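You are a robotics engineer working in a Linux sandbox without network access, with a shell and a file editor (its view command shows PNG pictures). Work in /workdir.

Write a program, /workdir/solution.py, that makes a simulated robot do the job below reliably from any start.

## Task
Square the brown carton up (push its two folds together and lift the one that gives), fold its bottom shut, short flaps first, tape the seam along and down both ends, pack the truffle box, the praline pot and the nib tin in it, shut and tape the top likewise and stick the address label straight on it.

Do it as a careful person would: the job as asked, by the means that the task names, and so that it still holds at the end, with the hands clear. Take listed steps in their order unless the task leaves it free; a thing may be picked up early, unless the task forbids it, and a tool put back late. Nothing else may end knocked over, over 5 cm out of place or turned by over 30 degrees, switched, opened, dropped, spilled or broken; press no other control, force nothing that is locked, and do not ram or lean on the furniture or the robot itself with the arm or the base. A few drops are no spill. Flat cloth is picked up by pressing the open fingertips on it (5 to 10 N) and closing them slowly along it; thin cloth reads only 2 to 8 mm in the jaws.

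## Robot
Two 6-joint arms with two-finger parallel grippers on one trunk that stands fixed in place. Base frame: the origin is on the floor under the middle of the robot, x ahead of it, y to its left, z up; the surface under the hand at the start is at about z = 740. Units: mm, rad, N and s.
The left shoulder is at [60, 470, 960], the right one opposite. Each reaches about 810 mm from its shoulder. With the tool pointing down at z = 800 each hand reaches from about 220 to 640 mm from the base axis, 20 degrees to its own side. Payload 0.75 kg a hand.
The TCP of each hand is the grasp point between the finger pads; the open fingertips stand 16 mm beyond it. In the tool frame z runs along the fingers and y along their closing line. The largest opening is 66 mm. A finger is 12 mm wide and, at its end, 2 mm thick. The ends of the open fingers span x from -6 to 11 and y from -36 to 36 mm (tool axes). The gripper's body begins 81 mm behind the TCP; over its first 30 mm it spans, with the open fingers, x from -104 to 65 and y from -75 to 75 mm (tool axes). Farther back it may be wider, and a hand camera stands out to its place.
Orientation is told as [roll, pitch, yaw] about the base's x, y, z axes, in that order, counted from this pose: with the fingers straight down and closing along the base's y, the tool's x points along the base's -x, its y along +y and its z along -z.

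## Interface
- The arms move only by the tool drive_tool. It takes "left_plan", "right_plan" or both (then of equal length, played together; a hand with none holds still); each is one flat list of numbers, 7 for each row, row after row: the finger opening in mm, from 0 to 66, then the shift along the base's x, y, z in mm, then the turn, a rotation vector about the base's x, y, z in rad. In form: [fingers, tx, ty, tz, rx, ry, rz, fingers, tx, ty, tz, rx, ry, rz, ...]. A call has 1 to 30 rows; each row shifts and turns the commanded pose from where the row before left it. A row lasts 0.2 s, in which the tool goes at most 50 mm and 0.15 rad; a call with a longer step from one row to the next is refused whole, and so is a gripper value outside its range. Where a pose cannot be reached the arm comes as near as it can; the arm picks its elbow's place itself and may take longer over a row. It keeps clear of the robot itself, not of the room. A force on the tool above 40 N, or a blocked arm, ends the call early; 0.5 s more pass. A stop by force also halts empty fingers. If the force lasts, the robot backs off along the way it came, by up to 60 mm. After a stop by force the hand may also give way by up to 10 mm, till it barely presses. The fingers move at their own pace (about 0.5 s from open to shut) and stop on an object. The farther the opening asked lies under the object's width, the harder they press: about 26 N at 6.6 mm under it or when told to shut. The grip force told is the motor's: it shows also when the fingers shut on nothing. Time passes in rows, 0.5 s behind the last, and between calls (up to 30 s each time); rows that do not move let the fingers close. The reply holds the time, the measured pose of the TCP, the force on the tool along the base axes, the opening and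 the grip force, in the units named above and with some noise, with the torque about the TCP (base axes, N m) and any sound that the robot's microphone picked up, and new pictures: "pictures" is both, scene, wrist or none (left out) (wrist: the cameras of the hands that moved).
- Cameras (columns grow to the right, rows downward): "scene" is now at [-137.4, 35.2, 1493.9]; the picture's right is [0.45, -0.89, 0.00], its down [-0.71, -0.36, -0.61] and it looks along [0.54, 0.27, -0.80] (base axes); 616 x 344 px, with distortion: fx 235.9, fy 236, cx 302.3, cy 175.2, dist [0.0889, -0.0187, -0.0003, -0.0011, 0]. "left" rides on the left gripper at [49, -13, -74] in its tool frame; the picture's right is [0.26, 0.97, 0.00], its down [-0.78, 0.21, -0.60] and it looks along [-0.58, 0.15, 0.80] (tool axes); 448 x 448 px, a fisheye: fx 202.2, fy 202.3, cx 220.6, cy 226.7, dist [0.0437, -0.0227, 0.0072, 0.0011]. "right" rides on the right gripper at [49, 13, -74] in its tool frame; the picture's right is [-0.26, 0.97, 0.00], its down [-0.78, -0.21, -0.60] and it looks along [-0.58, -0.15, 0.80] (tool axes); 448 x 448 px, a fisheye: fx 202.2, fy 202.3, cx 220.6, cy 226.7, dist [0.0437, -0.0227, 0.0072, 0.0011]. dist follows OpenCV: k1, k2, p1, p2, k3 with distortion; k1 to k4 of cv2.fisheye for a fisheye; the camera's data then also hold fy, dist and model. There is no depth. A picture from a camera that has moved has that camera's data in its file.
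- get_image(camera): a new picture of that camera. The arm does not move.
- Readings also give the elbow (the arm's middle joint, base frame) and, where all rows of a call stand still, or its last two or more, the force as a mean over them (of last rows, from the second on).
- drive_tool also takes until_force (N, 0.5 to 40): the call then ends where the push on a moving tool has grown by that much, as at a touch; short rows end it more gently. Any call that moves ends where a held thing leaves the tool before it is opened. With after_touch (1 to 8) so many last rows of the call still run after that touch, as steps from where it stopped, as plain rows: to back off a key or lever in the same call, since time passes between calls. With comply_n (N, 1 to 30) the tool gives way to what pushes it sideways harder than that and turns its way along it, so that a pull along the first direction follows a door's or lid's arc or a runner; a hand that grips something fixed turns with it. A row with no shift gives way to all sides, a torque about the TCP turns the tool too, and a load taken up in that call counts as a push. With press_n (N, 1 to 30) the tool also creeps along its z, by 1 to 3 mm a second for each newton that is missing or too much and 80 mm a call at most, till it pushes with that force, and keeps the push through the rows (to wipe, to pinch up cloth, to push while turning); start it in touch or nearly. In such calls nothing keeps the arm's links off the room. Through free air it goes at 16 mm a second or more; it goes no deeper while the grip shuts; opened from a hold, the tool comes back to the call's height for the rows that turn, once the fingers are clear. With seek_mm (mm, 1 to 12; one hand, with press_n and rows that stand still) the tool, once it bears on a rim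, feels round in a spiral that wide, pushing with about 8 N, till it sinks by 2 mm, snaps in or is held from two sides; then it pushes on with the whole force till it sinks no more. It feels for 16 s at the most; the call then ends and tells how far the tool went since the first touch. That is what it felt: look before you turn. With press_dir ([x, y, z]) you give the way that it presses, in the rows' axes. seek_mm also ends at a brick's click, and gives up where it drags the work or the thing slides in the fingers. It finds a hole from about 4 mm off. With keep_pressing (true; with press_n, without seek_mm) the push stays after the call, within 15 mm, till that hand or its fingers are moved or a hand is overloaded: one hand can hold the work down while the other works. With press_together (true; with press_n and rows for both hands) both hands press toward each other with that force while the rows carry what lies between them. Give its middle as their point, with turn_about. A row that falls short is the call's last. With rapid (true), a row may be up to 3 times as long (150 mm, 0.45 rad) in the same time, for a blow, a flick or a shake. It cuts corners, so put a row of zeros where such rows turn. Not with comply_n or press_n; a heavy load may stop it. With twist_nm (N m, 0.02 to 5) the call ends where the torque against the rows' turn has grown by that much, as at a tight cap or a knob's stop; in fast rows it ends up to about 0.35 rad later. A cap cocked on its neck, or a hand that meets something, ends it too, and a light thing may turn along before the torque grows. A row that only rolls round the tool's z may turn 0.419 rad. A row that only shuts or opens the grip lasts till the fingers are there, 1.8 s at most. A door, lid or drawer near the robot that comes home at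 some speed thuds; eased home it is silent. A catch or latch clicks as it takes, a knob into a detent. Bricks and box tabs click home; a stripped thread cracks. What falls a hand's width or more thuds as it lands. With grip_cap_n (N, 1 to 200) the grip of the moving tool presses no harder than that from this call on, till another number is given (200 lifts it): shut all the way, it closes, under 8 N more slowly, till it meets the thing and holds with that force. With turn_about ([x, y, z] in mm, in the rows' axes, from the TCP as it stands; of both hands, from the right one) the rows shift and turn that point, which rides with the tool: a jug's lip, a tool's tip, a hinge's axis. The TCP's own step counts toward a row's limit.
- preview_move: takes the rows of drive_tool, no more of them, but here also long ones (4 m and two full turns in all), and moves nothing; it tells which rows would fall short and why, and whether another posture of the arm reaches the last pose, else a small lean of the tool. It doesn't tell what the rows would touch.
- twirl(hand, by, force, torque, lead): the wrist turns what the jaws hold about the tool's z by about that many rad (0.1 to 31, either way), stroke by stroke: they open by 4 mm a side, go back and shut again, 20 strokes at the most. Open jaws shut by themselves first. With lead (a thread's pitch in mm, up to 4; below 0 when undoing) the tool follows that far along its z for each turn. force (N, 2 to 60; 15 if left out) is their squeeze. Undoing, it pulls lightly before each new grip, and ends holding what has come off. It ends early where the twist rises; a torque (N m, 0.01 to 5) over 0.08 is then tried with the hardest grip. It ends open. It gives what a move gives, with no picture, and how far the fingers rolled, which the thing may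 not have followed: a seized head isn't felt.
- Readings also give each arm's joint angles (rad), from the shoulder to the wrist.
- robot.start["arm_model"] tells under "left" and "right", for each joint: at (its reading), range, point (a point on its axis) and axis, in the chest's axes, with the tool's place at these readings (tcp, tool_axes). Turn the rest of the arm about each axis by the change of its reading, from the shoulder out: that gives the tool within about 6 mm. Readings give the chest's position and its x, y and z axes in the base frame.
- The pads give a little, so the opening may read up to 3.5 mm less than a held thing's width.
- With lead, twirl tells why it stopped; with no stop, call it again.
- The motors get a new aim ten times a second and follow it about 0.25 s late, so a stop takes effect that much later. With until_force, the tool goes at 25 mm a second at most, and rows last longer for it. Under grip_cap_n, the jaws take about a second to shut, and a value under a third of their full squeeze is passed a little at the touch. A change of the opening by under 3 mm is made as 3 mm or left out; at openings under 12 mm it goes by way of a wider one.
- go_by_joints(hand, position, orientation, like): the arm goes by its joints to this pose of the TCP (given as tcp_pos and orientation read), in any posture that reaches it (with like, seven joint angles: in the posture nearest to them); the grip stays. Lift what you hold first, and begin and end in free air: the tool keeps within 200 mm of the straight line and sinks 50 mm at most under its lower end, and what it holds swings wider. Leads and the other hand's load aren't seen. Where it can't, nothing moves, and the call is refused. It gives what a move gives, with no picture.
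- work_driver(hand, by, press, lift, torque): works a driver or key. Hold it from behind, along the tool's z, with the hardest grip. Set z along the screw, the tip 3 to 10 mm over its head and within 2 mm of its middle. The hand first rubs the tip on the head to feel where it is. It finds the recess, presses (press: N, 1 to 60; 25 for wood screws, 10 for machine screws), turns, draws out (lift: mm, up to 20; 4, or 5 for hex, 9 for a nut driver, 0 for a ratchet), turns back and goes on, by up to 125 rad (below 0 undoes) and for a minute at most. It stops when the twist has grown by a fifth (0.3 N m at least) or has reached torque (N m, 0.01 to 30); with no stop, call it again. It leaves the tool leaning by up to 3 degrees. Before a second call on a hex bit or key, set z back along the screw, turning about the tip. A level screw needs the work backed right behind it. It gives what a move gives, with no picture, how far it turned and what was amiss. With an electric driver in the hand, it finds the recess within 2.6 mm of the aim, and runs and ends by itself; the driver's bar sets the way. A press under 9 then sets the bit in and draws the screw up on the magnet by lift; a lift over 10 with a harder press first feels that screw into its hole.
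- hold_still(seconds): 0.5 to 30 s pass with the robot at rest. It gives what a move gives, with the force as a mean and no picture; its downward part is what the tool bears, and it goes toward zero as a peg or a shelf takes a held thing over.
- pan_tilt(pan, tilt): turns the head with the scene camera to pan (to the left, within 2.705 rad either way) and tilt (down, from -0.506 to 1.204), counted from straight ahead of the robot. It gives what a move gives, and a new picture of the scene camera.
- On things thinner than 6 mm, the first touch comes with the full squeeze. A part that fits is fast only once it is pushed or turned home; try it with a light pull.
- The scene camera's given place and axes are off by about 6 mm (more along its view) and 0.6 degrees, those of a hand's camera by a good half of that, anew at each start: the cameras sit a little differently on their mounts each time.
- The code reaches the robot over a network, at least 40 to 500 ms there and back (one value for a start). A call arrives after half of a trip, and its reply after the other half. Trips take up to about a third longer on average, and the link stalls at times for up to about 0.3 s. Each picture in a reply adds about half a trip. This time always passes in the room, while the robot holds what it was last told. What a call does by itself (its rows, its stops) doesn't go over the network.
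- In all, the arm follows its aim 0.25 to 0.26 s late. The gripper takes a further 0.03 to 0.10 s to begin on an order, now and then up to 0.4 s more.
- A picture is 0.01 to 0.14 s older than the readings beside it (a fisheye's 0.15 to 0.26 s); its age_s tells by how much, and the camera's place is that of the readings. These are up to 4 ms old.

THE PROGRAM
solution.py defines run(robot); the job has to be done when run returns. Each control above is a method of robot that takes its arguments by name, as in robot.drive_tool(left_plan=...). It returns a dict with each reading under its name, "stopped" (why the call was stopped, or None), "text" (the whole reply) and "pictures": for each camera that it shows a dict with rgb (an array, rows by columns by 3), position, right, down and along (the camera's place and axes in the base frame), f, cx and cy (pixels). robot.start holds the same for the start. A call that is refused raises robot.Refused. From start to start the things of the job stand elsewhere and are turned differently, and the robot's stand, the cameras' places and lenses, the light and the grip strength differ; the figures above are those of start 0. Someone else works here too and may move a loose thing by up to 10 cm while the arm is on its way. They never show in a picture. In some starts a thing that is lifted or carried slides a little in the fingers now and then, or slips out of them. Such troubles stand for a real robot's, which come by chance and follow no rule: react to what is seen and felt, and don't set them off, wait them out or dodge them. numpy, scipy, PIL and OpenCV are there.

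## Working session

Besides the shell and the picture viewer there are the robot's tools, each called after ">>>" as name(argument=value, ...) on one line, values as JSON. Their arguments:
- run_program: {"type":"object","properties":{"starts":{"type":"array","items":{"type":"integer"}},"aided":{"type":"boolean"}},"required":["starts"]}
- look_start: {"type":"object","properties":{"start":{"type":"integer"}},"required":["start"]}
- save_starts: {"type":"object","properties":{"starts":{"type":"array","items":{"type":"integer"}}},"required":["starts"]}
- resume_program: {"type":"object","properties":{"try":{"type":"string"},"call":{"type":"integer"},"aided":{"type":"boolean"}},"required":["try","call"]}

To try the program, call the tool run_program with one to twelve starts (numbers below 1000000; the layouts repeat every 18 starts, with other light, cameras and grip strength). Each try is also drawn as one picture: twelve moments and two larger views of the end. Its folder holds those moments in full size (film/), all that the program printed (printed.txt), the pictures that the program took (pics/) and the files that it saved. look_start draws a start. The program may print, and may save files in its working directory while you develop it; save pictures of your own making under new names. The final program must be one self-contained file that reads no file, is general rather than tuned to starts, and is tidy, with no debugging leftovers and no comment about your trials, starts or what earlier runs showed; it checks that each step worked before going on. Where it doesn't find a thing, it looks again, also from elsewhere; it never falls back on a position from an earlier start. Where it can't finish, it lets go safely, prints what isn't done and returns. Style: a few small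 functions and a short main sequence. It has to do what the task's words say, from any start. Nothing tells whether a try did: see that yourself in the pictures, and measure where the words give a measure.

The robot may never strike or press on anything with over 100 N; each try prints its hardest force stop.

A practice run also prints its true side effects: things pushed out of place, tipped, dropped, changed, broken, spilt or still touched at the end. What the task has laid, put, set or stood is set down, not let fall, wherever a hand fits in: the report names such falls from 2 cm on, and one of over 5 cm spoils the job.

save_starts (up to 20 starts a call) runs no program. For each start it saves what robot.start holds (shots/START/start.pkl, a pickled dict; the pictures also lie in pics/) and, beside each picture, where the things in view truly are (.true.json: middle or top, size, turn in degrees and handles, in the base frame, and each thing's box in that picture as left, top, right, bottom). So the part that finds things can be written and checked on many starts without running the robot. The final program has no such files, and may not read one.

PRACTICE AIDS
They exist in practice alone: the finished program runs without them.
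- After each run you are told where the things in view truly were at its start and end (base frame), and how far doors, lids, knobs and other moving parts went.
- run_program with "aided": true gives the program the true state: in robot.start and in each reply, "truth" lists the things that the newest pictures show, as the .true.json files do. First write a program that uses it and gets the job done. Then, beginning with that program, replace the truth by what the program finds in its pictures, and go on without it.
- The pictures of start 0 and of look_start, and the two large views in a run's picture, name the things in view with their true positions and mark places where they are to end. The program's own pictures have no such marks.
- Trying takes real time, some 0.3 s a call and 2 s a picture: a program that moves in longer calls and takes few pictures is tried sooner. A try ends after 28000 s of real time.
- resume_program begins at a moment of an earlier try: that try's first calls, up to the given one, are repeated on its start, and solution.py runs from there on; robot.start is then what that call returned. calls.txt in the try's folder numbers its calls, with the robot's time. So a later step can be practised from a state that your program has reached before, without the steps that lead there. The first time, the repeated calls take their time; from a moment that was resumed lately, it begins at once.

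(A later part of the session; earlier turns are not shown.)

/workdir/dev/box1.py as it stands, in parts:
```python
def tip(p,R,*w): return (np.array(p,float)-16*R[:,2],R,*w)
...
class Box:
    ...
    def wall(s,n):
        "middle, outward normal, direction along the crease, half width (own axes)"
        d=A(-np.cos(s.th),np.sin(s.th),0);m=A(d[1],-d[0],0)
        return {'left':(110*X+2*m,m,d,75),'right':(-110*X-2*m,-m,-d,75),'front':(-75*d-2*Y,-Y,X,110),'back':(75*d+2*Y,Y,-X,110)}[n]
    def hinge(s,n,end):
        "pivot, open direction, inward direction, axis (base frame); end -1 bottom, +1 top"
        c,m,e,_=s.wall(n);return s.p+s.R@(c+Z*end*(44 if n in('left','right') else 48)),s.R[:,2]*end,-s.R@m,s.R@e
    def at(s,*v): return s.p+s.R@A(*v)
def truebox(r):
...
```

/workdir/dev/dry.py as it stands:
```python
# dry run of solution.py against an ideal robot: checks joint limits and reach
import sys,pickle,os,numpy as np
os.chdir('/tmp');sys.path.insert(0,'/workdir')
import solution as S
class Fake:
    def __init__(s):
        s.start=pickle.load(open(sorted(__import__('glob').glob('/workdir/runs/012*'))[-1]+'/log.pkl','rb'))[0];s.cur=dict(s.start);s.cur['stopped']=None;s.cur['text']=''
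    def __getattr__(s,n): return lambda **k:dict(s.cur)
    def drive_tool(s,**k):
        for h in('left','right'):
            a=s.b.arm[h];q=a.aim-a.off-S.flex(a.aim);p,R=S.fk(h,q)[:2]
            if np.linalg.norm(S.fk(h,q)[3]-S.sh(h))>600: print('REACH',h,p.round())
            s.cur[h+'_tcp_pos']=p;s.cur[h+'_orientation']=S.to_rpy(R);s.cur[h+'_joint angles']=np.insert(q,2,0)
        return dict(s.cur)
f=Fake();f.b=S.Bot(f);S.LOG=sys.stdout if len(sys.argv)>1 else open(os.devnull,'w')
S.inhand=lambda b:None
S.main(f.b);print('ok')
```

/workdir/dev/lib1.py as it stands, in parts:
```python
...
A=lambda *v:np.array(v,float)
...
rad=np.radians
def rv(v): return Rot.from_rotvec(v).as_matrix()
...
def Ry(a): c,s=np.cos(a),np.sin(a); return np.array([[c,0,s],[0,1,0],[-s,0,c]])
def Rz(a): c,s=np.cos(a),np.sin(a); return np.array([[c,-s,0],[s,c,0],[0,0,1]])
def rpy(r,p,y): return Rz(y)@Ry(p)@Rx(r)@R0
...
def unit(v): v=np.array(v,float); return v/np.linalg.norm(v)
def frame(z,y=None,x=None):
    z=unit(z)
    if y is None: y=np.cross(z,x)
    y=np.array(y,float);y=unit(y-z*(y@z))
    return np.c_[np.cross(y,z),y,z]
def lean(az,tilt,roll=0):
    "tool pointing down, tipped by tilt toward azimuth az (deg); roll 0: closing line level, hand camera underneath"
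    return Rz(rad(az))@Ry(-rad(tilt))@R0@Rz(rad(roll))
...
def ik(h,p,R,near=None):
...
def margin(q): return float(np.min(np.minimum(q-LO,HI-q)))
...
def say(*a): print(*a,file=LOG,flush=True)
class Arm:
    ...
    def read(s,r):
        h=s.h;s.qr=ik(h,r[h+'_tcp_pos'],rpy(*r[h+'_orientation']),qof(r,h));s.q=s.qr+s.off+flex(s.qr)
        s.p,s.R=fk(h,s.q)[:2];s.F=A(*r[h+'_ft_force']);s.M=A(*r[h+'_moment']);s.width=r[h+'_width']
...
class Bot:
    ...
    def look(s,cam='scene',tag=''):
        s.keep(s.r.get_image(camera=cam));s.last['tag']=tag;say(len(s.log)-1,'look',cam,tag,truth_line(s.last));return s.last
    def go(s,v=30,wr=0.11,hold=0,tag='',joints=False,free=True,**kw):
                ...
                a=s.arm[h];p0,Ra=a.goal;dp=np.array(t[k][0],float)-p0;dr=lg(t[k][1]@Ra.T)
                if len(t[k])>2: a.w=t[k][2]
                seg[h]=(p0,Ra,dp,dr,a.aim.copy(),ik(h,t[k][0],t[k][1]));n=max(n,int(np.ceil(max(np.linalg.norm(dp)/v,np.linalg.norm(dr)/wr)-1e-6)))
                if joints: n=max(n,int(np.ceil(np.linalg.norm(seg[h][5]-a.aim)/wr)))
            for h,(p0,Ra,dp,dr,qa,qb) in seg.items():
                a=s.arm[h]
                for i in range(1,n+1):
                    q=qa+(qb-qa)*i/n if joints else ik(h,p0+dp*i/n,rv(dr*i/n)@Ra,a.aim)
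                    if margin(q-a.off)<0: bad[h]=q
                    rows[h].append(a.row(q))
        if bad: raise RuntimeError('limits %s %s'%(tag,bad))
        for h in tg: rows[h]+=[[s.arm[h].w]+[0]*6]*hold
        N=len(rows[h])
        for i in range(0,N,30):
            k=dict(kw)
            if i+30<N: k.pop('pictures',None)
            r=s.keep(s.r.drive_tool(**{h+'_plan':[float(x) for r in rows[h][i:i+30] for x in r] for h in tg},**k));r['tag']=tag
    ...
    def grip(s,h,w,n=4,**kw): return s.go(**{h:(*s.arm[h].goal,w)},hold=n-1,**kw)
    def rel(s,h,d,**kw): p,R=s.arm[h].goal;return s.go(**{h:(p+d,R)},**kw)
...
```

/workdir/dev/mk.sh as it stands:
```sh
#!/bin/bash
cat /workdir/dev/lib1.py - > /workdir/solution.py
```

View /tmp/m.png

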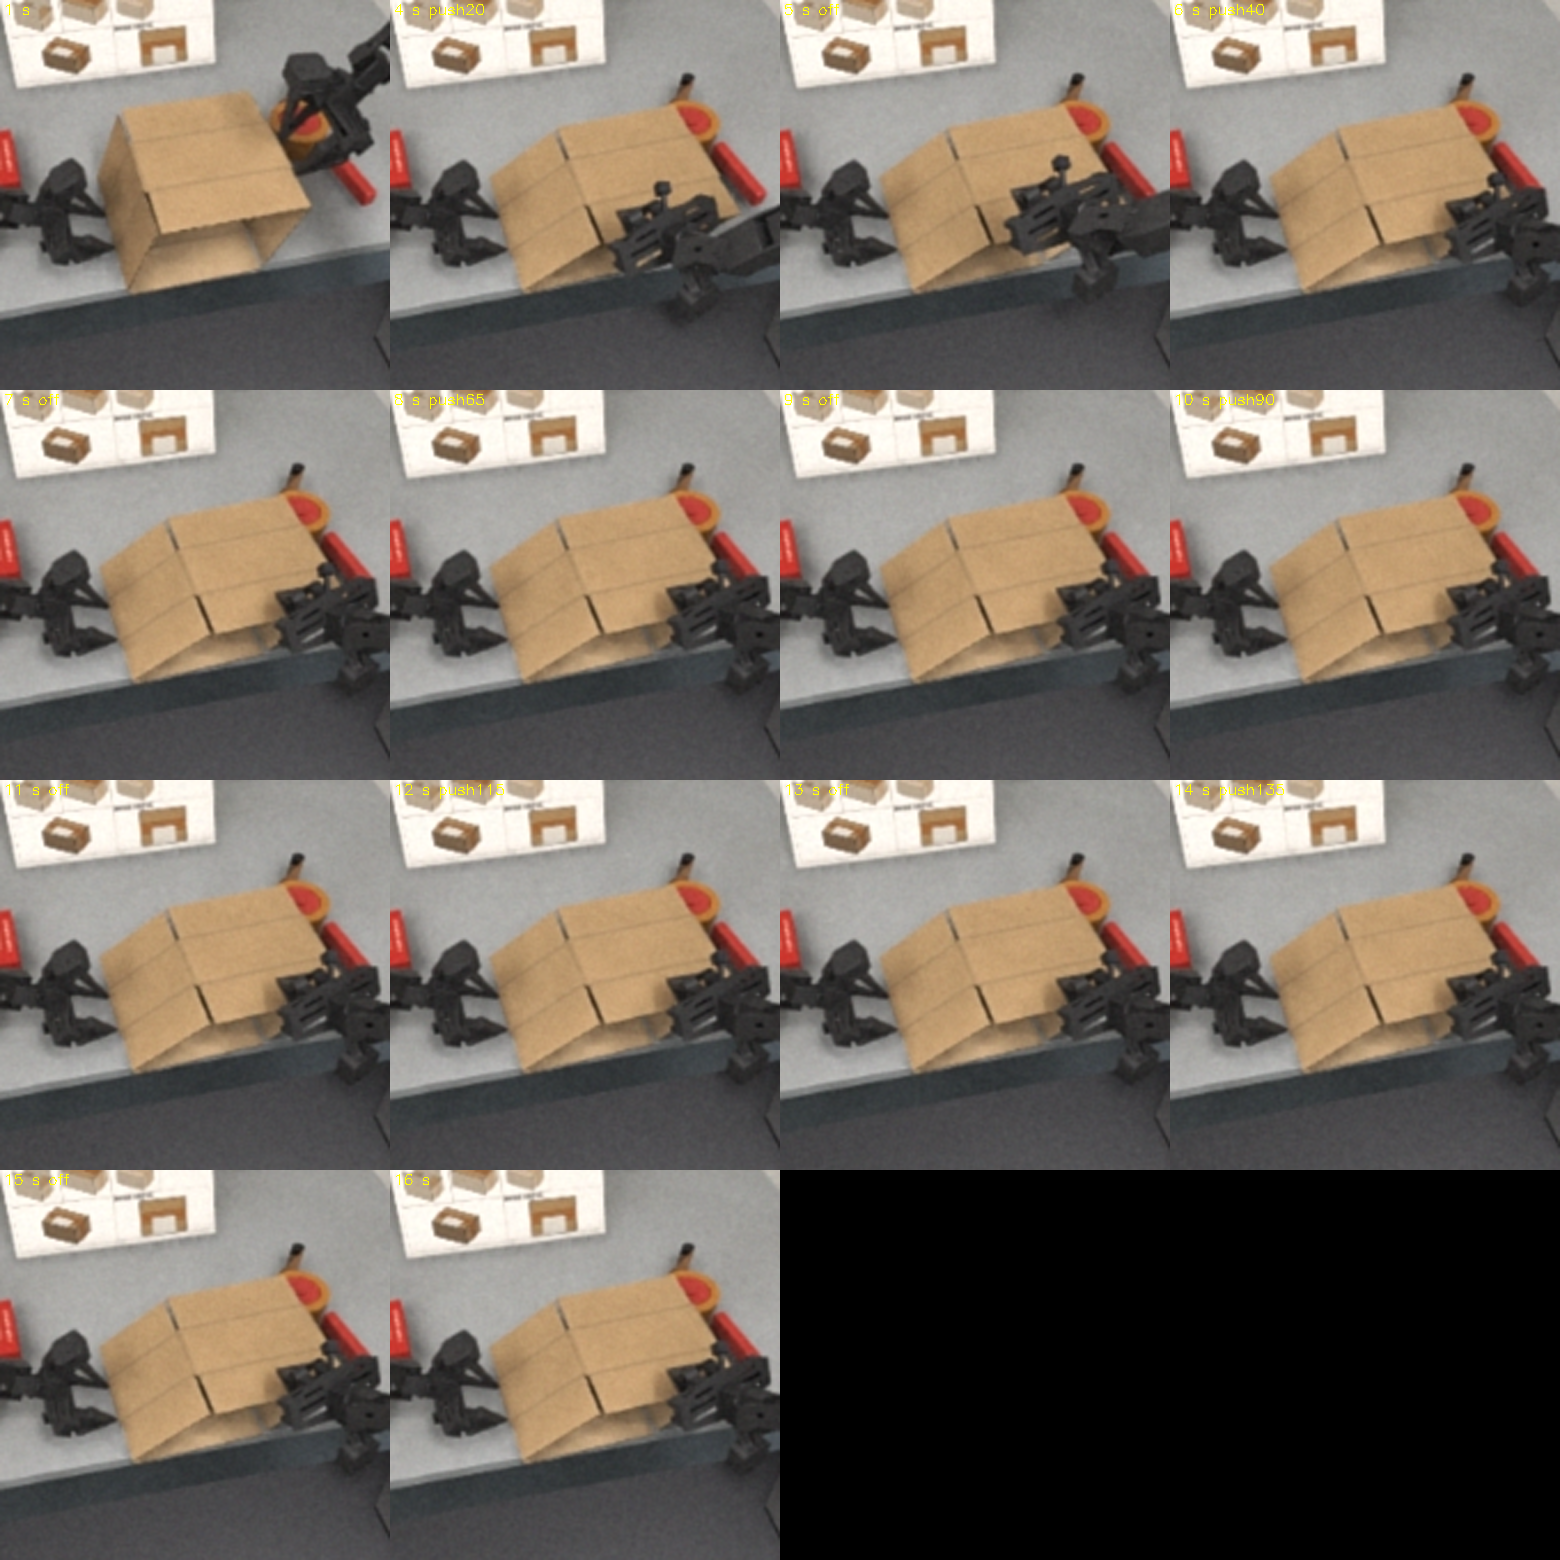

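```bash
cd /workdir
python3 - <<'E'
s=open('dev/lib1.py').read()
s=s.replace("if margin(q-a.off)<0: bad[h]=q","if margin(q-a.off)<0 or q[2]>2.75: bad[h]=q")
open('dev/lib1.py','w').write(s)
E
cat > dev/e6.py <<'E'
def flat(b):
    B=truebox(b.look());return B,B.at(*B.wall('front')[0])*A(1,1,0)+Z*744,unit(B.R[:,0]*A(1,1,0))
def opening(b):
    D=lean(90,0,90)
    b.go(right=(A(470,-180,830),D,66),left=(A(330,200,950),lean(-90,10,180),66),tag='over',joints=True)
    b.go(right=(A(470,-180,775),D),v=15,hold=2)
    b.go(right=(A(470,-180,764),D),v=4,hold=2,free=False)
    b.go(right=(A(428,-210,764),D),v=10,tag='drag',free=False,hold=2)
    b.go(right=(A(428,-210,850),D))
    B,c,u=flat(b);az=np.degrees(np.arctan2(u[1],u[0]))
    RL=lean(az-180,12,180);RR=lean(az,15,180);lf=c+u*110;hg=c-u*110;rf=hg-u*150
    b.go(right=tip(rf-u*20+Z*60,RR),left=tip(lf+u*15+Z*100,RL),tag='near',joints=True)
    b.go(right=tip(rf-u*17+Z*12,RR),left=tip(lf+u*15+Z*12,RL),v=12,hold=2)
    b.go(right=tip(rf-u*17+Z*1,RR),left=tip(lf+u*14-Z*2,RL),v=4,hold=2)
    b.go(right=tip(rf+u*8+Z*1,RR),left=tip(lf+u*0-Z*2,RL),v=5,hold=2,pictures='scene',tag='squeeze',free=False)
    for a in(8,16,25,40,55,65):
        b.go(right=tip(hg+(Z*np.sin(rad(a))-u*np.cos(rad(a)))*150+u*(10-a/6)-Z*3,RR),v=8,pictures='scene',tag='a%d'%a,free=False,hold=1)
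    b.go(right=tip(hg-u*135+Z*125,RR),left=tip(lf+u*15+Z*30,RL),v=10,free=False)
    b.go(right=tip(hg-u*190+Z*170,RR),left=tip(lf+u*60+Z*170,RL),v=20,hold=2)
def main(b):
    b.r.pan_tilt(pan=-0.2,tilt=0.95)
    opening(b);flat(b)
E
cat dev/box1.py dev/e6.py | dev/mk.sh
```

```text
(no output)
```

>>> run_program(starts=[0], aided=true)

```text
start 0: the program ran to its end; ended at 36 s after 20 calls; force stops 0; side effects: none; picture: runs/015_start0/film.png
truly, at the start (base frame, mm): truffle box middle [578.0, 88.0, 757.0], turned 3.0 degrees; brown carton inside top [438.0, -55.0, 818.0], turned -90.0 degrees; praline pot middle [405.0, 134.0, 773.0], turned 6.0 degrees; nib tin middle [380.0, 346.0, 776.0], turned 5.0 degrees; address label middle [615.0, 200.0, 815.0], turned -90.0 degrees; brown carton left bottom flap middle [398.0, -20.0, 748.0], turned to 0.0 degrees (shut 90.0, open 0.0); brown carton front bottom flap middle [394.0, -55.0, 742.0], turned to 0.0 degrees (shut 90.0, open 0.0); brown carton back bottom flap middle [394.0, -205.0, 751.0], turned to 0.0 degrees (shut 90.0, open 0.0); brown carton left wall middle [480.0, -20.0, 748.0], turned to 2.0 degrees (shut 90.0, open 0.0); brown carton back wall middle [480.0, -205.0, 751.0], turned to 178.0 degrees (shut 90.0, open 0.0); brown carton left top flap middle [562.0, -20.0, 748.0], turned to 0.0 degrees (shut 90.0, open 0.0); brown carton front top flap middle [566.0, -55.0, 742.0], turned to 0.0 degrees (shut 90.0, open 0.0)
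truly, at the end (base frame, mm): truffle box middle [578.0, 88.0, 757.0], turned 3.0 degrees; brown carton inside top [400.0, -78.0, 818.0], turned -90.0 degrees; praline pot middle [405.0, 134.0, 773.0], turned 6.0 degrees; nib tin middle [380.0, 346.0, 776.0], turned 5.0 degrees; address label middle [615.0, 200.0, 815.0], turned -90.0 degrees; red tape gun middle [504.0, -466.0, 769.0], turned 10.0 degrees; brown carton right wall middle [443.0, -260.0, 765.0], turned to 18.3 degrees (shut 90.0, open 0.0); brown carton back wall middle [443.0, -221.0, 793.0], turned to 161.7 degrees (shut 90.0, open 0.0); brown carton left wall middle [442.0, -39.0, 769.0], turned to 18.3 degrees (shut 90.0, open 0.0); brown carton right bottom flap middle [360.0, -260.0, 765.0], turned to -0.0 degrees (shut 90.0, open 0.0); brown carton right top flap middle [525.0, -260.0, 765.0], turned to -0.0 degrees (shut 90.0, open 0.0); brown carton back bottom flap middle [356.0, -221.0, 793.0], turned to 0.0 degrees (shut 90.0, open 0.0); brown carton left top flap middle [525.0, -39.0, 769.0], turned to 0.0 degrees (shut 90.0, open 0.0); brown carton left bottom flap middle [360.0, -39.0, 769.0], turned to 0.1 degrees (shut 90.0, open 0.0); brown carton back top flap middle [529.0, -221.0, 793.0], turned to 0.0 degrees (shut 90.0, open 0.0); brown carton front bottom flap middle [356.0, -78.0, 742.0], turned to 0.0 degrees (shut 90.0, open 0.0)
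truly, parts that move: brown carton left bottom flap turns from 90 (shut) to 0 (open) degrees: 0 at the start, 0 to 0.1 on the way, 0.1 at the end; brown carton front bottom flap turns from 90 (shut) to 0 (open) degrees: 0 at the start, 0 to 0 on the way, 0 at the end; brown carton back bottom flap turns from 90 (shut) to 0 (open) degrees: 0 at the start, 0 to 0 on the way, 0 at the end; brown carton left wall turns from 90 (shut) to 0 (open) degrees: 2 at the start, 2 to 66.5 on the way, 18.3 at the end; brown carton back wall turns from 90 (shut) to 0 (open) degrees: 178 at the start, 113.5 to 178 on the way, 161.7 at the end; brown carton left top flap turns from 90 (shut) to 0 (open) degrees: 0 at the start, 0 to 0 on the way, 0 at the end; brown carton front top flap turns from 90 (shut) to 0 (open) degrees: 0 at the start, 0 to 0.1 on the way, 0.1 at the end; brown carton back top flap turns from 90 (shut) to 0 (open) degrees: 0 at the start, 0 to 0 on the way, 0 at the end
```

```bash
cd /workdir; cut -c1-190 $(ls -d runs/*|tail -1)/log.txt | grep -v taken | tail -40; S=310 N=5 C=[430,-150,800] python3 dev/show.py - scene
```

```text
1 over t5  L [331 198 951] e[ 1.2 -1.8  0.7] 0.9d F[ 7 -5  0] w66.0 R [ 469 -180  827] e[-0.6  0.3 -3.1] 0.4d F[0 0 2] w66.0 | 
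2  t7  R [ 471 -180  773] e[ 0.5  0.5 -2.2] 0.3d F[1 1 2] w66.0 | 
3  t8  R [ 471 -179  769] e[1.  0.9 5.1] 0.5d F[-2 -2 10] w65.5 | 
4 drag t11  R [ 432 -208  768] e[3.7 2.2 4.4] 0.6d F[ 5  4 -1] w66.0 | 
5  t12  R [ 429 -211  851] e[ 0.6 -0.8  0.9] 0.2d F[ 1  2 -4] w66.0 | 
6 look scene  bw=178 bbf=0 btf=0 fbf=0 lw=2 ftf=0 lbf=0 ltf=0
    box [ 444. -157.  746.] a [ 0.01  1.   -0.  ] c [ 1.   -0.01  0.  ] th 2 n8 e1.3
7 near t16  L [445  48 856] e[-1.1  1.1 -3.9] 0.5d F[-9  8  0] w66.0 R [ 442 -365  820] e[0.8 0.3 0.9] 0.1d F[ 7  1 -4] w66.0 | 
8  t18  L [446  46 770] e[-0.  -0.3 -1.4] 0.1d F[ 2 -1  3] w66.0 R [ 441 -364  770] e[-0.1 -0.8 -1. ] 0.3d F[ 1 -1  3] w66.0 | 
9  t20  L [446  46 756] e[-0.9  0.  -1.7] 0.4d F[-4  4  2] w66.0 R [ 440 -363  760] e[-1.6 -0.  -0.8] 0.4d F[ 0 -1  2] w66.0 | 
10 squeeze t22  L [454  42 756] e[ 7.6 10.4 -2.1] 0.9d F[-10  13   3] w66.0 R [ 446 -351  760] e[  4.5 -13.5  -0.4] 0.9d F[-4 -7  5] w66.0 | lw=2 ltf=0 lbf=0 bw=178 btf=0 ftf=0 fbf=0 bbf=0
11 a8 t23  R [ 445 -349  776] e[  3.3 -13.4  -1.1] 0.9d F[ 1 -6 -4] w66.0 | lw=2 ltf=0 lbf=0 bw=178 ftf=0 fbf=0 btf=0 bbf=0
12 a16 t25  R [ 445 -347  797] e[  3.5 -14.5  -1.1] 1.0d F[ 0 -7 -5] w66.0 | lw=2 ltf=0 lbf=0 bw=178 ftf=0 fbf=0 btf=0 bbf=0
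13 a25 t26  R [ 448 -344  819] e[  5.7 -17.9  -0.7] 1.2d F[ 1 -8 -4] w66.0 | lw=2 ltf=0 lbf=0 bw=178 ftf=0 fbf=0 btf=0 bbf=0
14 a40 t28  R [ 453 -335  854] e[ 10.9 -28.    1.2] 2.0d F[  1 -11  -2] w66.0 | lw=2 ltf=0 lbf=0 bw=178 ftf=0 fbf=0 btf=0 bbf=0
15 a55 t30  R [ 447 -289  880] e[ 4.3 -7.8  1.1] 1.0d F[ 1 -4 -3] w66.0 | lw=55 ltf=0 lbf=0 bw=125 rbf=-0 btf=0 bbf=0 ftf=0 fbf=0
16 a65 t31  R [ 446 -265  896] e[ 3.7 -5.   4.1] 0.8d F[-2 -3 -2] w66.0 | lw=66 rw=66 ltf=0 lbf=0 bw=114 rbf=-0 btf=0 bbf=0 ftf=0 fbf=0
17  t34  L [447  46 786] e[ 0.8 -0.4 -3.3] 0.4d F[ 8 -9 -5] w66.0 R [ 446 -330  887] e[4.1 1.1 2.5] 0.4d F[ 7  2 -2] w66.0 | 
18  t36  L [449  92 929] e[ 2.   0.4 -0.5] 0.4d F[ 1 -2 -4] w66.0 R [ 442 -385  932] e[0.7 1.2 2.3] 0.6d F[ 1  1 -4] w66.0 | 
19 look scene  bw=162 lw=18 rbf=-0 bbf=0 ltf=0 lbf=0 btf=0 ftf=0 fbf=0
    box [ 442. -150.  767.] a [-0.  1.  0.] c [1. 0. 0.] th 18 n9 e1.8
```

View /tmp/m.png

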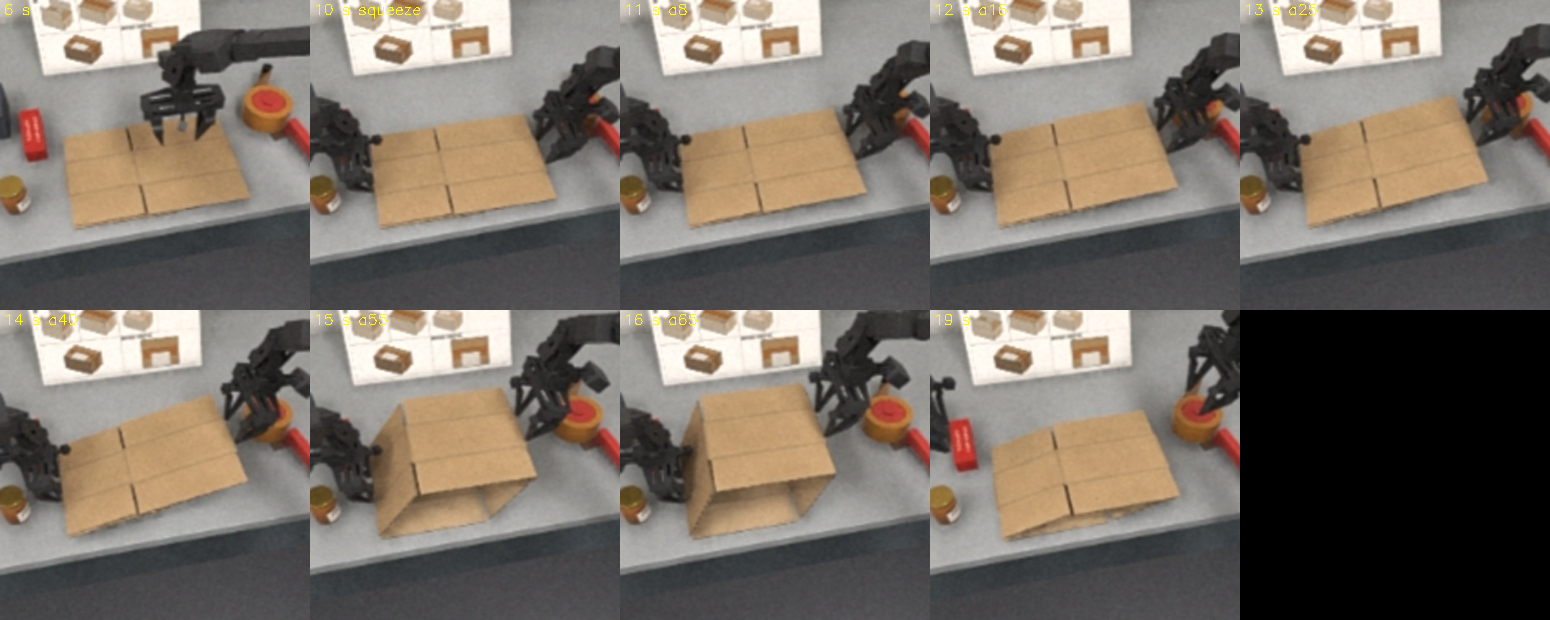

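```bash
cd /workdir
python3 - <<'E'
s=open('dev/e6.py').read()
i=s.index("    b.go(right=tip(hg-u*135")
s=s[:i]+'''    b.go(left=tip(lf+u*20+Z*20,RL),v=6,free=False,pictures='scene')
    b.go(left=tip(lf+u*110+Z*170,RL),v=20,pictures='scene')
    for a in(75,90,103):
        b.go(right=tip(hg-u*(150*np.cos(rad(a))*.93+9)+Z*135,RR),v=6,pictures='scene',tag='a%d'%a,free=False,hold=3)
    b.go(right=tip(hg-u*50+Z*135,RR),v=6,hold=2,pictures='scene')
    b.go(right=tip(hg-u*110+Z*200,RR),v=20)
def stand(b):
    B=truebox(b.look());P,d,n,e=B.hinge('back',-1);d=unit(d*A(1,1,0))
    D=frame(-d,y=Z)
    b.go(right=(P+d*110-Y*130+Z*80,D,36),joints=True);say(b.R.q)
    b.go(right=(P+d*110,D),hold=2,pictures='both')
    b.go(right=(P+d*4,D),v=12,hold=2,pictures='both')
    b.grip('right',0,pictures='both',free=False)
    b.rel('right',Z*110,v=12,pictures='both',hold=2);truebox(b.last)
    D2=rv(np.cross(-d,-Z)*np.pi/2)@D
    b.go(right=(A(400,-130,1010),D2),wr=.08,hold=2,pictures='both');truebox(b.last);say(b.R.q)
    D3=frame(-Z,y=Y)
    b.go(right=(A(400,-180,1010),D3),wr=.08,hold=2,pictures='both');truebox(b.last);say(b.R.q)
    b.go(right=(A(400,-180,935),D3),v=15,hold=2)
    b.go(right=(A(400,-180,917),D3),v=4,hold=2,pictures='both');truebox(b.last)
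    b.grip('right',30,free=False)
    b.rel('right',Z*110,v=15,pictures='both');truebox(b.last)
def main(b):
    b.r.pan_tilt(pan=-0.2,tilt=0.95)
    opening(b);stand(b)
'''
s=s.replace("rf+u*8+Z*1","rf+u*18+Z*1").replace("u*(10-a/6)","u*(20-a/3.2)")
open('dev/e7.py','w').write(s)
E
python3 - <<'E'
import sys;sys.path.insert(0,'/workdir/dev')
from lib1 import *
for y in(Z,-Z):
    D=frame(X,y=y);print(ik('right',A(280,-80,892),D),ik('right',A(390,-80,1000),D))
    D2=Ry(np.pi/2)@D;print(D2[:,1],ik('right',A(400,-130,1010),D2),ik('right',A(400,-180,1010),Rz(np.pi/2)@D2),ik('right',A(400,-20,1010),Rz(-np.pi/2)@D2))
E
cat dev/box1.py dev/e7.py | dev/mk.sh
```

```text
[ 1.52  0.7   1.91 -1.62  1.54 -2.1 ] [ 1.25  0.47  1.84 -1.79  1.33 -2.38]
[1. 0. 0.] [ 0.79  0.44  1.12 -0.    1.58  2.36] [0.71 0.31 1.32 0.   1.51 0.71] [ 0.92  0.95  0.21 -0.    1.98 -2.22]
[ 1.52  0.7   1.91 -1.62  1.54  1.04] [ 1.25  0.47  1.84 -1.79  1.33  0.76]
[-1.  0. -0.] [ 0.79  0.44  1.12 -0.    1.58 -0.79] [ 0.71  0.31  1.32  0.    1.51 -2.44] [ 0.92  0.95  0.21 -0.    1.98  0.92]
```

```bash
cd /workdir; sed -i 's/D=frame(-d,y=Z)/D=frame(-d,y=-Z)/' dev/e7.py; cat dev/box1.py dev/e7.py | dev/mk.sh
```

```text
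(no output)
```

>>> run_program(starts=[0], aided=true)

```text
start 0: the program ran to its end; ended at 77 s after 36 calls; force stops 0; side effects: none; picture: runs/016_start0/film.png
truly, at the start (base frame, mm): truffle box middle [578.0, 88.0, 757.0], turned 3.0 degrees; brown carton inside top [438.0, -55.0, 818.0], turned -90.0 degrees; praline pot middle [405.0, 134.0, 773.0], turned 6.0 degrees; nib tin middle [380.0, 346.0, 776.0], turned 5.0 degrees; address label middle [615.0, 200.0, 815.0], turned -90.0 degrees; brown carton left bottom flap middle [398.0, -20.0, 748.0], turned to 0.0 degrees (shut 90.0, open 0.0); brown carton front bottom flap middle [394.0, -55.0, 742.0], turned to 0.0 degrees (shut 90.0, open 0.0); brown carton back bottom flap middle [394.0, -205.0, 751.0], turned to 0.0 degrees (shut 90.0, open 0.0); brown carton left wall middle [480.0, -20.0, 748.0], turned to 2.0 degrees (shut 90.0, open 0.0); brown carton back wall middle [480.0, -205.0, 751.0], turned to 178.0 degrees (shut 90.0, open 0.0); brown carton left top flap middle [562.0, -20.0, 748.0], turned to 0.0 degrees (shut 90.0, open 0.0); brown carton front top flap middle [566.0, -55.0, 742.0], turned to 0.0 degrees (shut 90.0, open 0.0)
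truly, at the end (base frame, mm): truffle box middle [579.0, 112.0, 757.0], turned -2.0 degrees; brown carton inside top [412.0, -14.0, 819.0], turned -93.0 degrees; praline pot middle [405.0, 134.0, 773.0], turned 6.0 degrees; nib tin middle [380.0, 346.0, 776.0], turned 5.0 degrees; address label middle [615.0, 200.0, 815.0], turned -90.0 degrees; brown carton left wall middle [456.0, 19.0, 748.0], turned to 2.0 degrees (shut 90.0, open 0.0); brown carton left bottom flap middle [373.0, 23.0, 748.0], turned to 0.3 degrees (shut 90.0, open 0.0); brown carton left top flap middle [538.0, 15.0, 748.0], turned to 0.4 degrees (shut 90.0, open 0.0); brown carton front bottom flap middle [368.0, -12.0, 742.0], turned to -0.0 degrees (shut 90.0, open 0.0); label feeder middle [641.0, 200.0, 777.0], turned -90.0 degrees; brown carton front top flap middle [540.0, -20.0, 742.0], turned to -0.0 degrees (shut 90.0, open 0.0); brown carton back bottom flap middle [360.0, -161.0, 751.0], turned to 0.2 degrees (shut 90.0, open 0.0); brown carton back wall middle [447.0, -165.0, 751.0], turned to 178.0 degrees (shut 90.0, open 0.0); brown carton back top flap middle [533.0, -170.0, 751.0], turned to 0.1 degrees (shut 90.0, open 0.0); red tape gun middle [504.0, -466.0, 769.0], turned 10.0 degrees
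truly, parts that move: brown carton left bottom flap turns from 90 (shut) to 0 (open) degrees: 0 at the start, 0 to 0.3 on the way, 0.3 at the end; brown carton front bottom flap turns from 90 (shut) to 0 (open) degrees: 0 at the start, 0 to 0 on the way, -0 at the end; brown carton back bottom flap turns from 90 (shut) to 0 (open) degrees: 0 at the start, 0 to 0.2 on the way, 0.2 at the end; brown carton left wall turns from 90 (shut) to 0 (open) degrees: 2 at the start, 2 to 2.1 on the way, 2 at the end; brown carton back wall turns from 90 (shut) to 0 (open) degrees: 178 at the start, 178 to 178 on the way, 178 at the end; brown carton left top flap turns from 90 (shut) to 0 (open) degrees: 0 at the start, 0 to 0.4 on the way, 0.4 at the end; brown carton front top flap turns from 90 (shut) to 0 (open) degrees: 0 at the start, 0 to 0 on the way, -0 at the end; brown carton back top flap turns from 90 (shut) to 0 (open) degrees: 0 at the start, 0 to 0.1 on the way, 0.1 at the end
```

```bash
cd /workdir; cut -c1-190 $(ls -d runs/*|tail -1)/log.txt | grep -v taken | tail -n +11; S=260 N=6 W=100 C=[400,-120,860] python3 dev/show.py - scene
```

```text
10 squeeze t22  L [454  37 761] e[7.5 5.1 3.3] 0.3d F[-8 10  6] w66.0 R [ 447 -341  761] e[  5.2 -12.9   0.4] 1.0d F[-3 -7  5] w66.0 | lw=2 lbf=0 ltf=0 bw=178 fbf=0 ftf=0 btf=0 bbf=0
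11 a8 t24  R [ 445 -338  777] e[  3.5 -11.   -0.6] 0.8d F[ 0 -4 -5] w66.0 | lw=2 lbf=0 ltf=0 bw=178 fbf=0 ftf=0 bbf=0 btf=0
12 a16 t25  R [ 445 -336  798] e[  3.3 -11.   -0. ] 0.8d F[ 1 -6 -5] w66.0 | lw=2 lbf=0 ltf=0 bw=178 fbf=0 ftf=0 bbf=0 btf=0
13 a25 t26  R [ 446 -333  819] e[  4.3 -13.5  -0.9] 0.6d F[ 1 -5 -5] w66.0 | lw=2 lbf=0 ltf=0 bw=178 fbf=0 ftf=0 bbf=0 btf=0
14 a40 t28  R [ 451 -326  852] e[  9.2 -22.4  -0.8] 1.5d F[ 2 -8 -4] w66.0 | lw=2 lbf=0 ltf=0 bw=178 fbf=0 ftf=0 bbf=0 btf=0
15 a55 t30  R [ 458 -316  881] e[ 15.  -37.3   2.1] 2.4d F[  0 -15  -1] w65.8 | lw=2 lbf=0 ltf=0 bw=178 fbf=0 ftf=0 btf=0 bbf=0
16 a65 t32  R [ 465 -311  897] e[ 22.1 -51.    4.4] 3.6d F[  0 -20   2] w65.8 | lw=2 lbf=0 ltf=0 bw=178 fbf=0 ftf=0 btf=0 bbf=0
17  t33  L [453  55 778] e[ 6.1  3.9 -1.4] 0.4d F[10 -8 -2] w65.8 | lw=2 lbf=0 ltf=0 fbf=0 ftf=-0 bw=178 bbf=0 btf=0
18  t36  L [451 140 933] e[ 3.4 -1.6  3.1] 0.5d F[ 8 -7  0] w66.0 | bw=178 btf=0 bbf=0 lw=2 lbf=0 ltf=0 fbf=-0 ftf=-0
19 a75 t38  R [ 445 -239  897] e[2.2 1.6 2.2] 0.5d F[-4 -3  0] w66.0 | bw=178 btf=0 bbf=0 lw=2 lbf=0 ltf=0 fbf=-0 ftf=-0
20 a90 t40  R [ 445 -204  896] e[1.6 1.1 1.8] 0.5d F[-6 -4  0] w66.0 | bw=178 bbf=0 btf=0 lw=2 lbf=0 ltf=0 fbf=-0 ftf=-0
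21 a103 t42  R [ 446 -172  897] e[1.7 1.5 2.4] 0.7d F[-6 -3  0] w66.0 | bw=178 bbf=0 btf=0 lw=2 fbf=-0 ftf=-0 lbf=0 ltf=0
22  t46  R [ 445 -242  897] e[2.3 3.5 2.9] 0.3d F[ 5  3 -1] w66.0 | bw=178 btf=0 bbf=0 lw=2 lbf=0 ltf=0 fbf=-0 ftf=-0
23  t48  R [ 444 -307  961] e[ 1.6 -0.9  1.3] 0.3d F[ 2  0 -4] w66.0 | 
24 look scene  lw=2 lbf=0 ltf=0 bw=178 fbf=-0 btf=0 bbf=0 ftf=-0
    box [450. -90. 746.] a [ 0.05  1.   -0.  ] c [ 1.   -0.05 -0.  ] th 2 n8 e1.6
   >> right hand out of reach, approached as far as the arm can: row 21 (row 21: the arm would meet the robot's body; short by 3.0 mm and 0.07 rad)
25  t53  R [ 309 -370  833] e[ 20.2 -82.1   2.2] 52.7d F[1 0 2] w35.9 | 
[ 1.12  0.66  2.33 -1.14  1.48  1.79]
   >> right hand out of reach, approached as far as the arm can: row 1 (row 1: the arm would meet the robot's body; short by 24.0 mm and 0.105 rad)
26  t53  R [ 309 -370  833] e[  20.2 -212.1   82.2] 52.6d F[1 0 2] w35.9 | rbf=0 bbf=0 lw=2 lbf=0 ltf=0 bw=178 fbf=-0 btf=0
   >> right hand out of reach, approached as far as the arm can: row 1 (row 1: the arm would meet the robot's body; short by 12.0 mm and 0.052 rad)
27  t54  R [ 309 -370  833] e[ -85.5 -206.9   82.2] 52.4d F[1 2 0] w35.9 | rbf=0 bbf=0 lw=2 lbf=0 ltf=0 bw=178 fbf=-0 btf=0
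28  t56  R [ 309 -369  833] e[-0.1  0.3  0.1] 0.2d F[0 0 2] w0.0 | rbf=0 bbf=0 lw=2 rw=2 lbf=0 ltf=0 bw=178 fbf=-0 rtf=0
29  t59  R [ 308 -371  947] e[-1.  -1.5  3.8] 0.3d F[ 1  1 -4] w0.0 | lw=2 lbf=0 ltf=0 fbf=-0 bbf=0 rw=2 bw=178 rtf=0 btf=0
    box [450. -91. 746.] a [ 0.05  1.   -0.  ] c [ 1.   -0.05 -0.  ] th 2 n9 e1.8
30  t64  R [ 399 -128 1011] e[-0.8  2.5  0.6] 0.6d F[-7 -7 -2] w0.0 | lw=2 lbf=0 ltf=0 bbf=0 fbf=-0 bw=178 ftf=-0 btf=0
    box [450. -90. 746.] a [ 0.05  1.   -0.  ] c [ 1.   -0.05 -0.  ] th 2 n8 e1.6
[ 0.79  0.44  1.12  0.    1.58 -0.72]
31  t69  R [ 402 -179 1011] e[1.6 1.  1.4] 0.6d F[6 6 1] w0.0 | lw=2 lbf=0 ltf=0 bbf=0 bw=178 fbf=-0 ftf=-0 btf=0
    box [450. -90. 746.] a [ 0.05  1.   -0.  ] c [ 1.   -0.05 -0.  ] th 2 n8 e1.6
[0.7  0.31 1.32 0.   1.5  0.7 ]
32  t71  R [ 401 -180  935] e[ 0.5 -0.3  0.4] 0.6d F[1 0 3] w0.0 | 
33  t73  R [ 400 -180  916] e[ 0.4 -0.3 -0.9] 0.4d F[-1  0  3] w0.0 | bbf=0 bw=178 btf=0 lw=2 lbf=0 fbf=-0 ltf=0 ftf=-0
    box [450. -90. 746.] a [ 0.05  1.   -0.  ] c [ 1.   -0.05 -0.  ] th 2 n8 e1.6
34  t75  R [ 400 -181  915] e[ 0.1 -0.5 -1.7] 0.5d F[-1 -1  0] w29.9 | 
35  t77  R [ 399 -182 1028] e[-0.6 -2.2  0.6] 0.3d F[ 2  2 -3] w29.9 | lw=2 lbf=0 ltf=0 fbf=-0 ftf=-0 bbf=0 bw=178 btf=0
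    box [450. -90. 746.] a [ 0.05  1.   -0.  ] c [ 1.   -0.05 -0.  ] th 2 n8 e1.6
```

View /tmp/m.png

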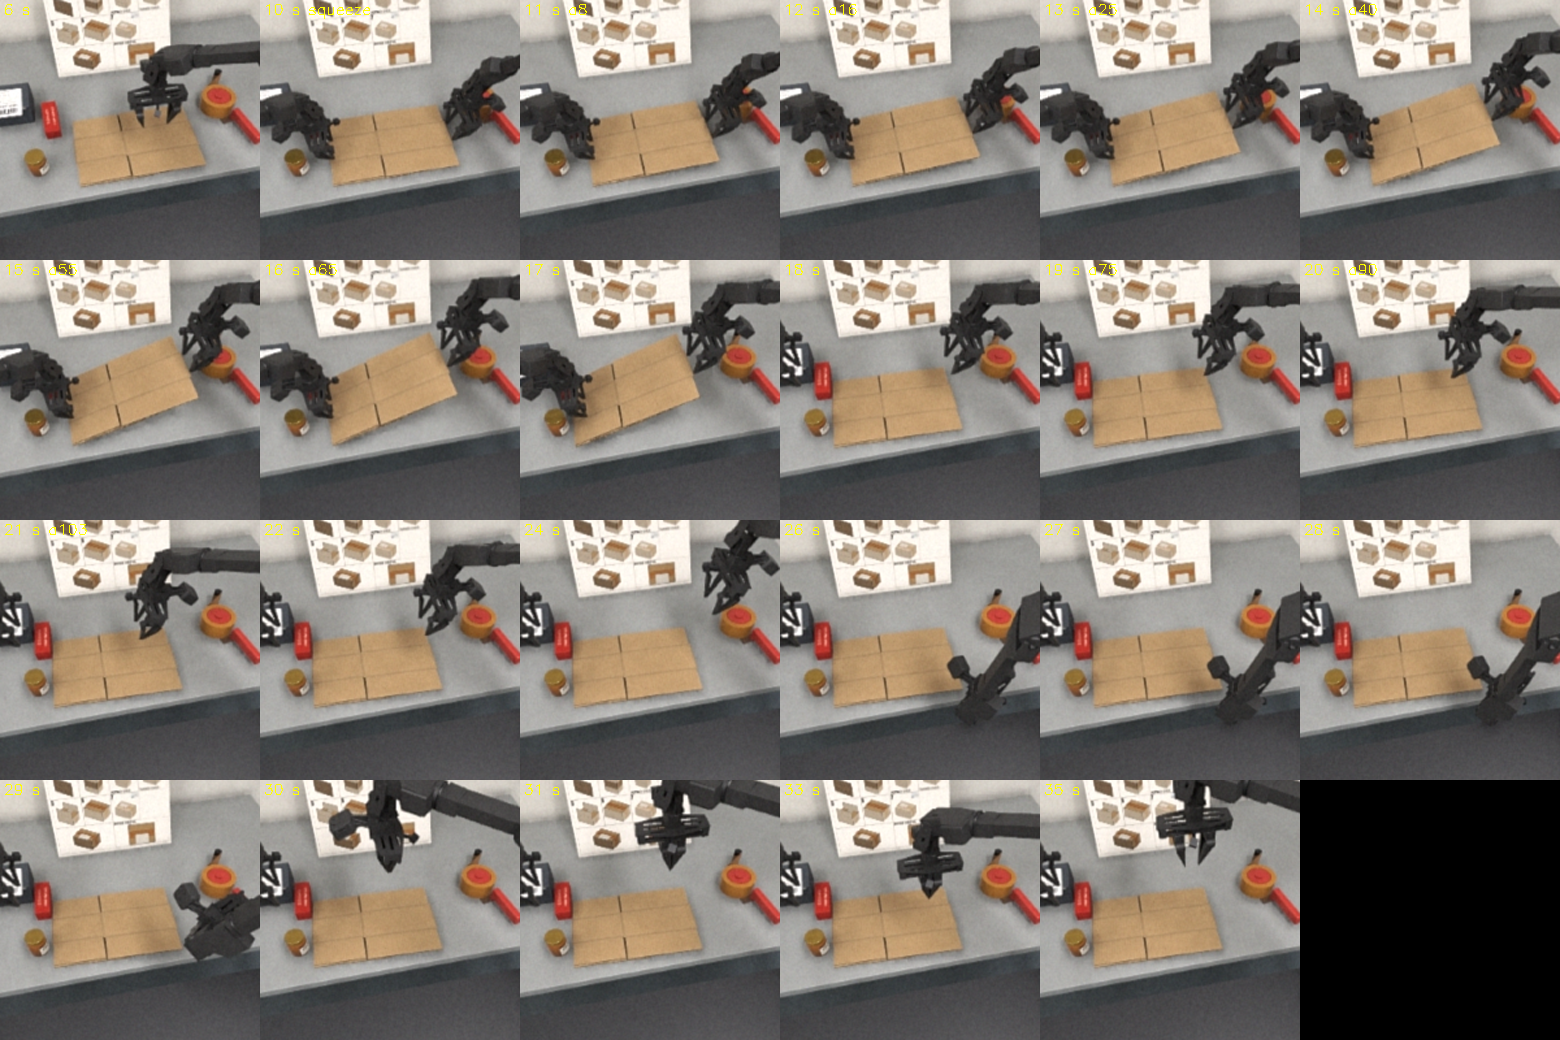

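```bash
cd /workdir
cat > dev/e8.py <<'E'
def main(b):
    # right tool horizontal toward +x/+y, left camera looks at it
    c=b.last['pictures']['left'];p0,Ra=A(*b.last['left_tcp_pos']),rpy(*b.last['left_orientation'])
    RL=lean(-90,80,180)
    b.go(left=(A(380,140,980),RL,66),right=(A(380,-120,1000),lean(90,0,0),40),joints=True,hold=2)
    for w,R,z in((40,lean(90,0,0),960),(40,lean(0,0,0),960),(0,lean(0,0,0),960),(66,lean(90,0,180),960)):
        b.go(right=(A(390,40,z-20),R,w),joints=True,hold=3,wr=.14);b.look('left')
E
cat dev/box1.py dev/e8.py | dev/mk.sh; python3 dev/dry.py
```

```text
Traceback (most recent call last):
  File "/workdir/dev/dry.py", line 17, in <module>
    S.main(f.b);print('ok')
    ~~~~~~^^^^^
  File "/workdir/solution.py", line 171, in main
    b.go(right=(A(390,40,z-20),R,w),joints=True,hold=3,wr=.14);b.look('left')
    ~~~~^^^^^^^^^^^^^^^^^^^^^^^^^^^^^^^^^^^^^^^^^^^^^^^^^^^^^^
  File "/workdir/solution.py", line 114, in go
    if bad: raise RuntimeError('limits %s %s'%(tag,bad))
            ^^^^^^^^^^^^^^^^^^^^^^^^^^^^^^^^^^^^^^^^^^^^
RuntimeError: limits  {'right': array([ 1.  ,  1.08,  0.21,  0.  ,  1.85, -0.57])}
```

>>> run_program(starts=[0], aided=true)

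```text
start 0: the program ran to its end; ended at 5 s after 1 calls; force stops 0; side effects: none; picture: runs/017_start0/film.png
truly, at the start (base frame, mm): truffle box middle [578.0, 88.0, 757.0], turned 3.0 degrees; brown carton inside top [438.0, -55.0, 818.0], turned -90.0 degrees; praline pot middle [405.0, 134.0, 773.0], turned 6.0 degrees; nib tin middle [380.0, 346.0, 776.0], turned 5.0 degrees; address label middle [615.0, 200.0, 815.0], turned -90.0 degrees; brown carton left bottom flap middle [398.0, -20.0, 748.0], turned to 0.0 degrees (shut 90.0, open 0.0); brown carton front bottom flap middle [394.0, -55.0, 742.0], turned to 0.0 degrees (shut 90.0, open 0.0); brown carton back bottom flap middle [394.0, -205.0, 751.0], turned to 0.0 degrees (shut 90.0, open 0.0); brown carton left wall middle [480.0, -20.0, 748.0], turned to 2.0 degrees (shut 90.0, open 0.0); brown carton back wall middle [480.0, -205.0, 751.0], turned to 178.0 degrees (shut 90.0, open 0.0); brown carton left top flap middle [562.0, -20.0, 748.0], turned to 0.0 degrees (shut 90.0, open 0.0); brown carton front top flap middle [566.0, -55.0, 742.0], turned to 0.0 degrees (shut 90.0, open 0.0)
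truly, at the end (base frame, mm): truffle box middle [578.0, 88.0, 757.0], turned 3.0 degrees; brown carton inside top [438.0, -55.0, 818.0], turned -90.0 degrees; praline pot middle [405.0, 134.0, 773.0], turned 6.0 degrees; nib tin middle [380.0, 346.0, 776.0], turned 5.0 degrees; address label middle [615.0, 200.0, 815.0], turned -90.0 degrees; brown carton back bottom flap middle [394.0, -205.0, 751.0], turned to 0.0 degrees (shut 90.0, open 0.0); brown carton front bottom flap middle [394.0, -55.0, 742.0], turned to 0.0 degrees (shut 90.0, open 0.0); brown carton left bottom flap middle [398.0, -20.0, 748.0], turned to 0.0 degrees (shut 90.0, open 0.0); brown carton back wall middle [480.0, -205.0, 751.0], turned to 178.0 degrees (shut 90.0, open 0.0); brown carton left wall middle [480.0, -20.0, 748.0], turned to 2.0 degrees (shut 90.0, open 0.0); brown carton back top flap middle [566.0, -205.0, 751.0], turned to 0.0 degrees (shut 90.0, open 0.0); brown carton front top flap middle [566.0, -55.0, 742.0], turned to 0.0 degrees (shut 90.0, open 0.0); brown carton left top flap middle [562.0, -20.0, 748.0], turned to 0.0 degrees (shut 90.0, open 0.0); label feeder middle [641.0, 200.0, 777.0], turned -90.0 degrees; red tape gun middle [504.0, -466.0, 769.0], turned 10.0 degrees
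truly, parts that move: brown carton left bottom flap turns from 90 (shut) to 0 (open) degrees: 0 at the start, 0 to 0 on the way, 0 at the end; brown carton front bottom flap turns from 90 (shut) to 0 (open) degrees: 0 at the start, 0 to 0 on the way, 0 at the end; brown carton back bottom flap turns from 90 (shut) to 0 (open) degrees: 0 at the start, 0 to 0 on the way, 0 at the end; brown carton left wall turns from 90 (shut) to 0 (open) degrees: 2 at the start, 2 to 2 on the way, 2 at the end; brown carton back wall turns from 90 (shut) to 0 (open) degrees: 178 at the start, 178 to 178 on the way, 178 at the end; brown carton left top flap turns from 90 (shut) to 0 (open) degrees: 0 at the start, 0 to 0 on the way, 0 at the end; brown carton front top flap turns from 90 (shut) to 0 (open) degrees: 0 at the start, 0 to 0 on the way, 0 at the end; brown carton back top flap turns from 90 (shut) to 0 (open) degrees: 0 at the start, 0 to 0 on the way, 0 at the end
```

```bash
cd /workdir; cut -c1-150 $(ls -d runs/*|tail -1)/log.txt | grep -v taken; S=600 N=2 python3 dev/show.py - left
```

```text
1  t5  L [383 141 977] e[ 2.9  0.6 -3.2] 0.5d F[1 1 3] w66.0 R [ 381 -119  998] e[ 0.6  0.5 -1.6] 0.4d F[0 1 3] w40.0 | 
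Traceback (most recent call last):
  File "solution.py", line 134, in run
    try: main(b)
         ~~~~^^^
  File "solution.py", line 171, in main
    b.go(right=(A(390,40,z-20),R,w),joints=True,hold=3,wr=.14);b.look('left')
    ~~~~^^^^^^^^^^^^^^^^^^^^^^^^^^^^^^^^^^^^^^^^^^^^^^^^^^^^^^
  File "solution.py", line 114, in go
    if bad: raise RuntimeError('limits %s %s'%(tag,bad))
            ^^^^^^^^^^^^^^^^^^^^^^^^^^^^^^^^^^^^^^^^^^^^
RuntimeError: limits  {'right': array([ 1.  ,  1.08,  0.21,  0.  ,  1.85, -0.57])}
Traceback (most recent call last):
  File "/workdir/dev/show.py", line 19, in <module>
    while len(ims)%cols: ims.append(ims[0]*0)
          ~~~~~~~~^~~~~
ZeroDivisionError: integer modulo by zero
```

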